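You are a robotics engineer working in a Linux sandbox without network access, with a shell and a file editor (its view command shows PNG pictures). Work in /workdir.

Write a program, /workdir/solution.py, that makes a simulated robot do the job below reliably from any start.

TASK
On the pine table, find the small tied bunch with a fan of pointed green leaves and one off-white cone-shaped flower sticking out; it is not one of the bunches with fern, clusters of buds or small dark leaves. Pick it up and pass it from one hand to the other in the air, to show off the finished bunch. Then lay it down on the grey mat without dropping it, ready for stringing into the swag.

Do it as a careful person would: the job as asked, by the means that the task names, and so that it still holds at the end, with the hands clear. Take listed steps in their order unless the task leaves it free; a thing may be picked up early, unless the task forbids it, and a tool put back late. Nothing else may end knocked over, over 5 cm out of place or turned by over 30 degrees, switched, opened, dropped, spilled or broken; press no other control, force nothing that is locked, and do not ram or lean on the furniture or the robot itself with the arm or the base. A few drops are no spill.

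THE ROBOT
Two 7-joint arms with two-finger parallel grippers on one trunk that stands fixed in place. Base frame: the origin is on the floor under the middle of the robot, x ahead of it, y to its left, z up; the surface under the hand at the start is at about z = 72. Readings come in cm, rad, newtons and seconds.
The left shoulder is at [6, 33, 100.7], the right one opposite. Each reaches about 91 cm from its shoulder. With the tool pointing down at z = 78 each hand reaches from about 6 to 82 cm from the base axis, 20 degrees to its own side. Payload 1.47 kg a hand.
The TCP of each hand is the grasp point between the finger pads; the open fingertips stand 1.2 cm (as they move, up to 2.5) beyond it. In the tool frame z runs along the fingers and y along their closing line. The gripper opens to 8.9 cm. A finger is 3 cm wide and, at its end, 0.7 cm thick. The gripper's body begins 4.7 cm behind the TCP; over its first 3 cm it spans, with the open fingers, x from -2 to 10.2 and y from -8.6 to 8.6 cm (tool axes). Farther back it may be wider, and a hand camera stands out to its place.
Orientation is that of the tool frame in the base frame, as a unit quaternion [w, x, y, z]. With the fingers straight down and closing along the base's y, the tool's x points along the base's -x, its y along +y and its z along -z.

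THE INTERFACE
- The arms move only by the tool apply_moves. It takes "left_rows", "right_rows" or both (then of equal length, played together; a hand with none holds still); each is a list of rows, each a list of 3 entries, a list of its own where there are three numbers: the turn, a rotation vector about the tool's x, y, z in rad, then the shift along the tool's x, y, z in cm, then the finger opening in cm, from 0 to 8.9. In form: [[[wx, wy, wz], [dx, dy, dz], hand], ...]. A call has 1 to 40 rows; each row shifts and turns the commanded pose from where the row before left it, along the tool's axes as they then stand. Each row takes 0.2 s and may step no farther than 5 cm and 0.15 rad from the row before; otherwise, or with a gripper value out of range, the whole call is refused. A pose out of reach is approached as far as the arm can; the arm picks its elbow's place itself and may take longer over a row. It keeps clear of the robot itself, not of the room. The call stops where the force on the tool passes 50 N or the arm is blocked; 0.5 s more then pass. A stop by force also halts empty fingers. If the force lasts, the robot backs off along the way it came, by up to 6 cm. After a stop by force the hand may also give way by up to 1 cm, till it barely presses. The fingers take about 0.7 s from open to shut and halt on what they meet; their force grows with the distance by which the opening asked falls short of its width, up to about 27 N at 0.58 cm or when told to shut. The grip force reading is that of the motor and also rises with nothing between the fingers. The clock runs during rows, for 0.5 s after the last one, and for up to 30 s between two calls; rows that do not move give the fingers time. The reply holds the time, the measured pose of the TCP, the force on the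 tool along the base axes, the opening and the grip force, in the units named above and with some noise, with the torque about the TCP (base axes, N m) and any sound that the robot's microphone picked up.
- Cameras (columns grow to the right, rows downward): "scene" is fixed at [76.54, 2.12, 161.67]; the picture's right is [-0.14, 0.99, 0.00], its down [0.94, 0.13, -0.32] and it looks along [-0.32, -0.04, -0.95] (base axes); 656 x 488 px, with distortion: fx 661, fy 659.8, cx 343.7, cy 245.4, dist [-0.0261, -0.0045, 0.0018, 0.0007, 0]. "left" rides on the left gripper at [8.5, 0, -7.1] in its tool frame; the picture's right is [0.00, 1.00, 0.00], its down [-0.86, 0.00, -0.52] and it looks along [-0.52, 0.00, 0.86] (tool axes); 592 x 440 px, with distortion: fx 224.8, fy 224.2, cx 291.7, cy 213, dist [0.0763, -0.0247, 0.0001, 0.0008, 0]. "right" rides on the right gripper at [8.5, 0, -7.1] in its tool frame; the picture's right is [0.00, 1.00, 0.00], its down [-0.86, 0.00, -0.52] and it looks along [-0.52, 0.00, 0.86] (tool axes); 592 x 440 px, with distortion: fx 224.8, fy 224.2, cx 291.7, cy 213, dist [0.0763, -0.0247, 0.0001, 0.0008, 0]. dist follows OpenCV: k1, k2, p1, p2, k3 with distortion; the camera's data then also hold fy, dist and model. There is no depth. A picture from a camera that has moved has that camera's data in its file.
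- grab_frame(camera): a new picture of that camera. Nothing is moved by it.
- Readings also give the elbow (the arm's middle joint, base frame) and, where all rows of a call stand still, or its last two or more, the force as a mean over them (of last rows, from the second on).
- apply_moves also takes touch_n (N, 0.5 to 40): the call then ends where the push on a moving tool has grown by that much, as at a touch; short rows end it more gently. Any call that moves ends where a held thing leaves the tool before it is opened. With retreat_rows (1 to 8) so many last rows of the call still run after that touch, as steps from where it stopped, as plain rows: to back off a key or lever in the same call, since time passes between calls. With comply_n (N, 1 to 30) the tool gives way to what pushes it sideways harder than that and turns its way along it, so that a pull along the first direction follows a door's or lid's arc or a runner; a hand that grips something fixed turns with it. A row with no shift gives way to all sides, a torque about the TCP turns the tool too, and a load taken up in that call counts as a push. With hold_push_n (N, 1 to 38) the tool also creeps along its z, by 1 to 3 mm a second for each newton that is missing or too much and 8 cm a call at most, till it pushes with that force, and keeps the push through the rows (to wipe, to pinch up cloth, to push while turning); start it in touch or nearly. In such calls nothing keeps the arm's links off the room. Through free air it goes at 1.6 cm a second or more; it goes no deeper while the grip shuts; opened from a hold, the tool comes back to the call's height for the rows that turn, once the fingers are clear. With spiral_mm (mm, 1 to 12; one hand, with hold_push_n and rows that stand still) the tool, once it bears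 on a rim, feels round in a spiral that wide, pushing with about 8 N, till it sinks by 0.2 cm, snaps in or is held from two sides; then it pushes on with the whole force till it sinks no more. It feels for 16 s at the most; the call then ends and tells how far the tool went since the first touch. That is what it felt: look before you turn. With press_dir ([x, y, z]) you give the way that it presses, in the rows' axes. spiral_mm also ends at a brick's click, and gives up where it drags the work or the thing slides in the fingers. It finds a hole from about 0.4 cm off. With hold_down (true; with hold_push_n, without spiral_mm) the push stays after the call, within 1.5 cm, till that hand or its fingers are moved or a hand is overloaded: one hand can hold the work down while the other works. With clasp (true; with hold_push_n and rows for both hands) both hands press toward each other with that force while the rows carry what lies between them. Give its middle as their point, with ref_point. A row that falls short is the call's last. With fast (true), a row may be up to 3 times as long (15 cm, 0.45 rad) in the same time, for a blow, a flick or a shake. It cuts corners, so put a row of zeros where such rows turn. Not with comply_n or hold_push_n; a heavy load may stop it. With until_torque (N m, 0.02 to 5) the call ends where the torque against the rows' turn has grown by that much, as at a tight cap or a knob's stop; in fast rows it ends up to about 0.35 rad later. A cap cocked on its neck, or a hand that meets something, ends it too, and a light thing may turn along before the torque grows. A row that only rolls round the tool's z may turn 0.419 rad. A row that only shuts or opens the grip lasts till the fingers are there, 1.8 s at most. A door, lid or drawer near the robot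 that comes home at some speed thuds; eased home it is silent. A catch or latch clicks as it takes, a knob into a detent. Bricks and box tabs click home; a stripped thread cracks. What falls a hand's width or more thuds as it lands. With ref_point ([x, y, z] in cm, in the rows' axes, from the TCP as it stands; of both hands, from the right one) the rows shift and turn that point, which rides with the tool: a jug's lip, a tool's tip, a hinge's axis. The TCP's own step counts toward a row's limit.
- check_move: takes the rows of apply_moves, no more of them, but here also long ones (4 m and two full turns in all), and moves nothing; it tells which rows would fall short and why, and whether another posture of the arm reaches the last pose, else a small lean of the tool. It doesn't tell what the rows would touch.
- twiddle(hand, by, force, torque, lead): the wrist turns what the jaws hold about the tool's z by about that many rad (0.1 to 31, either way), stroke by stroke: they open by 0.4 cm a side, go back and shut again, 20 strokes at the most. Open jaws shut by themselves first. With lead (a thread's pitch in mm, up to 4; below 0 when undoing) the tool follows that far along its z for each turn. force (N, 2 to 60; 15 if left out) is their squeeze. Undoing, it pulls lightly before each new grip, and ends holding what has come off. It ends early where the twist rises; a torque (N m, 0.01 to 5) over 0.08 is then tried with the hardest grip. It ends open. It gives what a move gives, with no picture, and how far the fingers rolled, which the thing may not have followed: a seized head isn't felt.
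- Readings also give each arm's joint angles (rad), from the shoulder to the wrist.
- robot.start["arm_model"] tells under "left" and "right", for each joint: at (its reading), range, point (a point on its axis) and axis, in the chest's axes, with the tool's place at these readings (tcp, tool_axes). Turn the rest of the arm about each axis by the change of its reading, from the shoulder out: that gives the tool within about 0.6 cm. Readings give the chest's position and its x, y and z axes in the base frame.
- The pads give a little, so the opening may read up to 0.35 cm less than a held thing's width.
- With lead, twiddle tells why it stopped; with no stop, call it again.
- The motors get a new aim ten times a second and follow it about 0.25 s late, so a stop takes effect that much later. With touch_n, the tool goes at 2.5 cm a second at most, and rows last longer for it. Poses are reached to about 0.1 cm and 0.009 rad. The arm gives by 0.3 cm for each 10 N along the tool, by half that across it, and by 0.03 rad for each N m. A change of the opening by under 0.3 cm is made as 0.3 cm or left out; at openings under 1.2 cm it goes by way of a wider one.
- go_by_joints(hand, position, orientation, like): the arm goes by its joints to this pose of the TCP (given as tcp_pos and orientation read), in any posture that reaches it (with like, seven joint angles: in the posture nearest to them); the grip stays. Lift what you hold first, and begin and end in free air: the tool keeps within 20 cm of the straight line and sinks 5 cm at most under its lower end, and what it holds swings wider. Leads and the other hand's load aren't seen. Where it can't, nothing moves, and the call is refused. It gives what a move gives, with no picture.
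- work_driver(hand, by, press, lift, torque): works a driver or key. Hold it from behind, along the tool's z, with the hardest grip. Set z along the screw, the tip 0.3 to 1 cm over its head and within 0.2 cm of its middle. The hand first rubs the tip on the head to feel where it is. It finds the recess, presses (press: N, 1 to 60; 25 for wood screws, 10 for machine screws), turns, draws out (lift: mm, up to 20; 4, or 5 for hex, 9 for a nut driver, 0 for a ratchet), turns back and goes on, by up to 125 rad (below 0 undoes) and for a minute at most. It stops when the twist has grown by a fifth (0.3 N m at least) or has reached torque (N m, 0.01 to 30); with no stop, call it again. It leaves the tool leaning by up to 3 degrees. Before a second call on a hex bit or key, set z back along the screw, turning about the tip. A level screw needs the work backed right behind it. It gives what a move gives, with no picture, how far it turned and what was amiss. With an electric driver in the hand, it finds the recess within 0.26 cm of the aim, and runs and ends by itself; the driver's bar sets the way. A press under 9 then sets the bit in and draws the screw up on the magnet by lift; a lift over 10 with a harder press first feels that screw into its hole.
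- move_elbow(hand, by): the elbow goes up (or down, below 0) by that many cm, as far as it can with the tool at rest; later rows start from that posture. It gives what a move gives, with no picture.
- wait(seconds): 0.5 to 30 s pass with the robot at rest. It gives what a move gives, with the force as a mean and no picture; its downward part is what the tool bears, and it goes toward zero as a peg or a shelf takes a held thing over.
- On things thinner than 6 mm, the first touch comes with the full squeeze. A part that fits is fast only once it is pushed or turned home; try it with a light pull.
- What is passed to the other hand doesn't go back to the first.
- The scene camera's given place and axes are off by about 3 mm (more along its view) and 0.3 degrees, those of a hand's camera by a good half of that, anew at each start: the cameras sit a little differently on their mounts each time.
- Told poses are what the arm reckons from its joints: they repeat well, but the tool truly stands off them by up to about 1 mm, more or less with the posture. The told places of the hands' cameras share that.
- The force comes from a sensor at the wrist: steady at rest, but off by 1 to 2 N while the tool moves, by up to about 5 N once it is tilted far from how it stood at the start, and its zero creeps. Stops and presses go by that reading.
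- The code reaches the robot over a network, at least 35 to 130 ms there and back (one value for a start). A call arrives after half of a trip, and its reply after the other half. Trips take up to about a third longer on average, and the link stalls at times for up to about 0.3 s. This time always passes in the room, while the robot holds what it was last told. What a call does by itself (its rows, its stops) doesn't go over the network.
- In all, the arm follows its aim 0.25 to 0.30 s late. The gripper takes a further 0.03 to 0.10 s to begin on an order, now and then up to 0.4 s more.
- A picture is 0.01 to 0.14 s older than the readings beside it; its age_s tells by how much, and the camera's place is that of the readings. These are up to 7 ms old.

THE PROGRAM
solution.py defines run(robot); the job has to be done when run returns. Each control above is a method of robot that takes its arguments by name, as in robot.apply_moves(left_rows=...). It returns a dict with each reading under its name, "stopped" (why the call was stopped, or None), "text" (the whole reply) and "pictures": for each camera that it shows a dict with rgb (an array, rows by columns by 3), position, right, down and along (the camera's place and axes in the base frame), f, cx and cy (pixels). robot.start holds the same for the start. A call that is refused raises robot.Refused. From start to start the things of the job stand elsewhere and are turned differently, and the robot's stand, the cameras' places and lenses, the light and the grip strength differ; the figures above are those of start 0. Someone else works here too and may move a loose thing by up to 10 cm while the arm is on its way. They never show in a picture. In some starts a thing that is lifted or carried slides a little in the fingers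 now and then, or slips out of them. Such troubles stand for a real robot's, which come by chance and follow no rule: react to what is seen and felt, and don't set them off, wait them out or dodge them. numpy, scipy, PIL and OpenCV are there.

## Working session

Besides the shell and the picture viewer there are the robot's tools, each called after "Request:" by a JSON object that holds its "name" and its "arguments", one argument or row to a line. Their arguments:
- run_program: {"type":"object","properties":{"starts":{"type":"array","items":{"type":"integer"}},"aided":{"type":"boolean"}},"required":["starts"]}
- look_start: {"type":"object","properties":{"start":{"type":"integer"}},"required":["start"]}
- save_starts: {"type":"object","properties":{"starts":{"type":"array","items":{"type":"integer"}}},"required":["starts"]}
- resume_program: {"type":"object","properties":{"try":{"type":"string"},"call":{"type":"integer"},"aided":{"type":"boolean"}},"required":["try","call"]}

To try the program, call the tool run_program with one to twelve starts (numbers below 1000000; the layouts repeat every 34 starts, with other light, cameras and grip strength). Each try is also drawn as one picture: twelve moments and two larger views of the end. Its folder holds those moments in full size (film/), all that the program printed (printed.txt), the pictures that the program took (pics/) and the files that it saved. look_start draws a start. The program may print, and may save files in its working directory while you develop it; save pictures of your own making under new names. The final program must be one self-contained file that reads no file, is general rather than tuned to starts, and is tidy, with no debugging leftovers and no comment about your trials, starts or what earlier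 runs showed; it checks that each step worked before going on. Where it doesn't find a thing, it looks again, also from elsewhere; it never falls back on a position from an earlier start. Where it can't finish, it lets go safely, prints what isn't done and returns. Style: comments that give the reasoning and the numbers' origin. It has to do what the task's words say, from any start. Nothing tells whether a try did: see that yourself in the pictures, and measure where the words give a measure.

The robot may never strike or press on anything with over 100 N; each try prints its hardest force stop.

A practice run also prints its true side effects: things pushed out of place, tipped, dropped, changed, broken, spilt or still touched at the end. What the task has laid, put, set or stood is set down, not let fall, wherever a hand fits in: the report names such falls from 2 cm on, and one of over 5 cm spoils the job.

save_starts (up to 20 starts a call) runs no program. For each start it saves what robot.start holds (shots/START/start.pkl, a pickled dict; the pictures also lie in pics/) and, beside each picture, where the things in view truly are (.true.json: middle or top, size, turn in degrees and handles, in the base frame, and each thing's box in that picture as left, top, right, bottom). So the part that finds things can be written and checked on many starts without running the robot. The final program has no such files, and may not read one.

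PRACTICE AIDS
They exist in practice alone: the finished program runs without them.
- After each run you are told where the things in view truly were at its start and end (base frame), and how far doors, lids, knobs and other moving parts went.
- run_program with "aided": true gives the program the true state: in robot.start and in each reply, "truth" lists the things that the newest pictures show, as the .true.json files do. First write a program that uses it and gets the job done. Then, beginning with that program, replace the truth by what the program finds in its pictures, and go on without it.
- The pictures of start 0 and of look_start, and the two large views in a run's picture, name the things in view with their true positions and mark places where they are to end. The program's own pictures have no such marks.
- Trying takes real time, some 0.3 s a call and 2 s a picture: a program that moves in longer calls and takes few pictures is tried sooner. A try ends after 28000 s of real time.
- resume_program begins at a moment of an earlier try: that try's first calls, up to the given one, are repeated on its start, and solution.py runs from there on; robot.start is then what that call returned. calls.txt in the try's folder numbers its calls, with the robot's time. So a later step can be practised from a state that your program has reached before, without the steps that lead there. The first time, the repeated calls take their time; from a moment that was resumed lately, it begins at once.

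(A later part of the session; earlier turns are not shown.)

View /workdir/view/pass029.png

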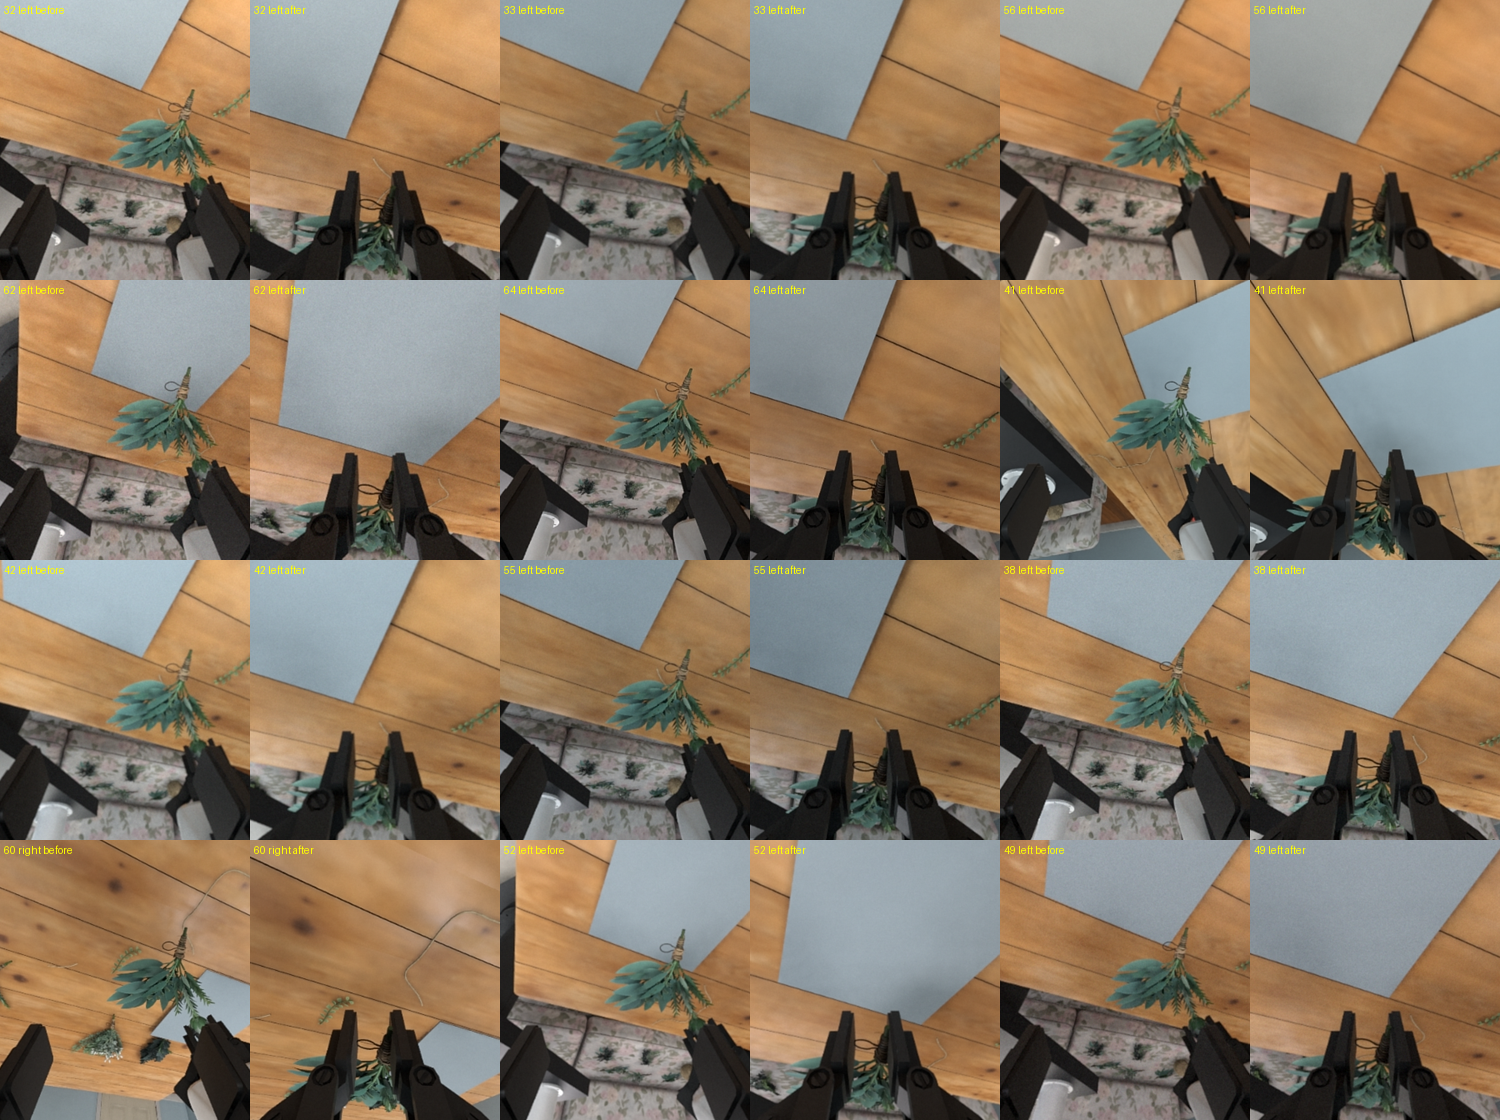

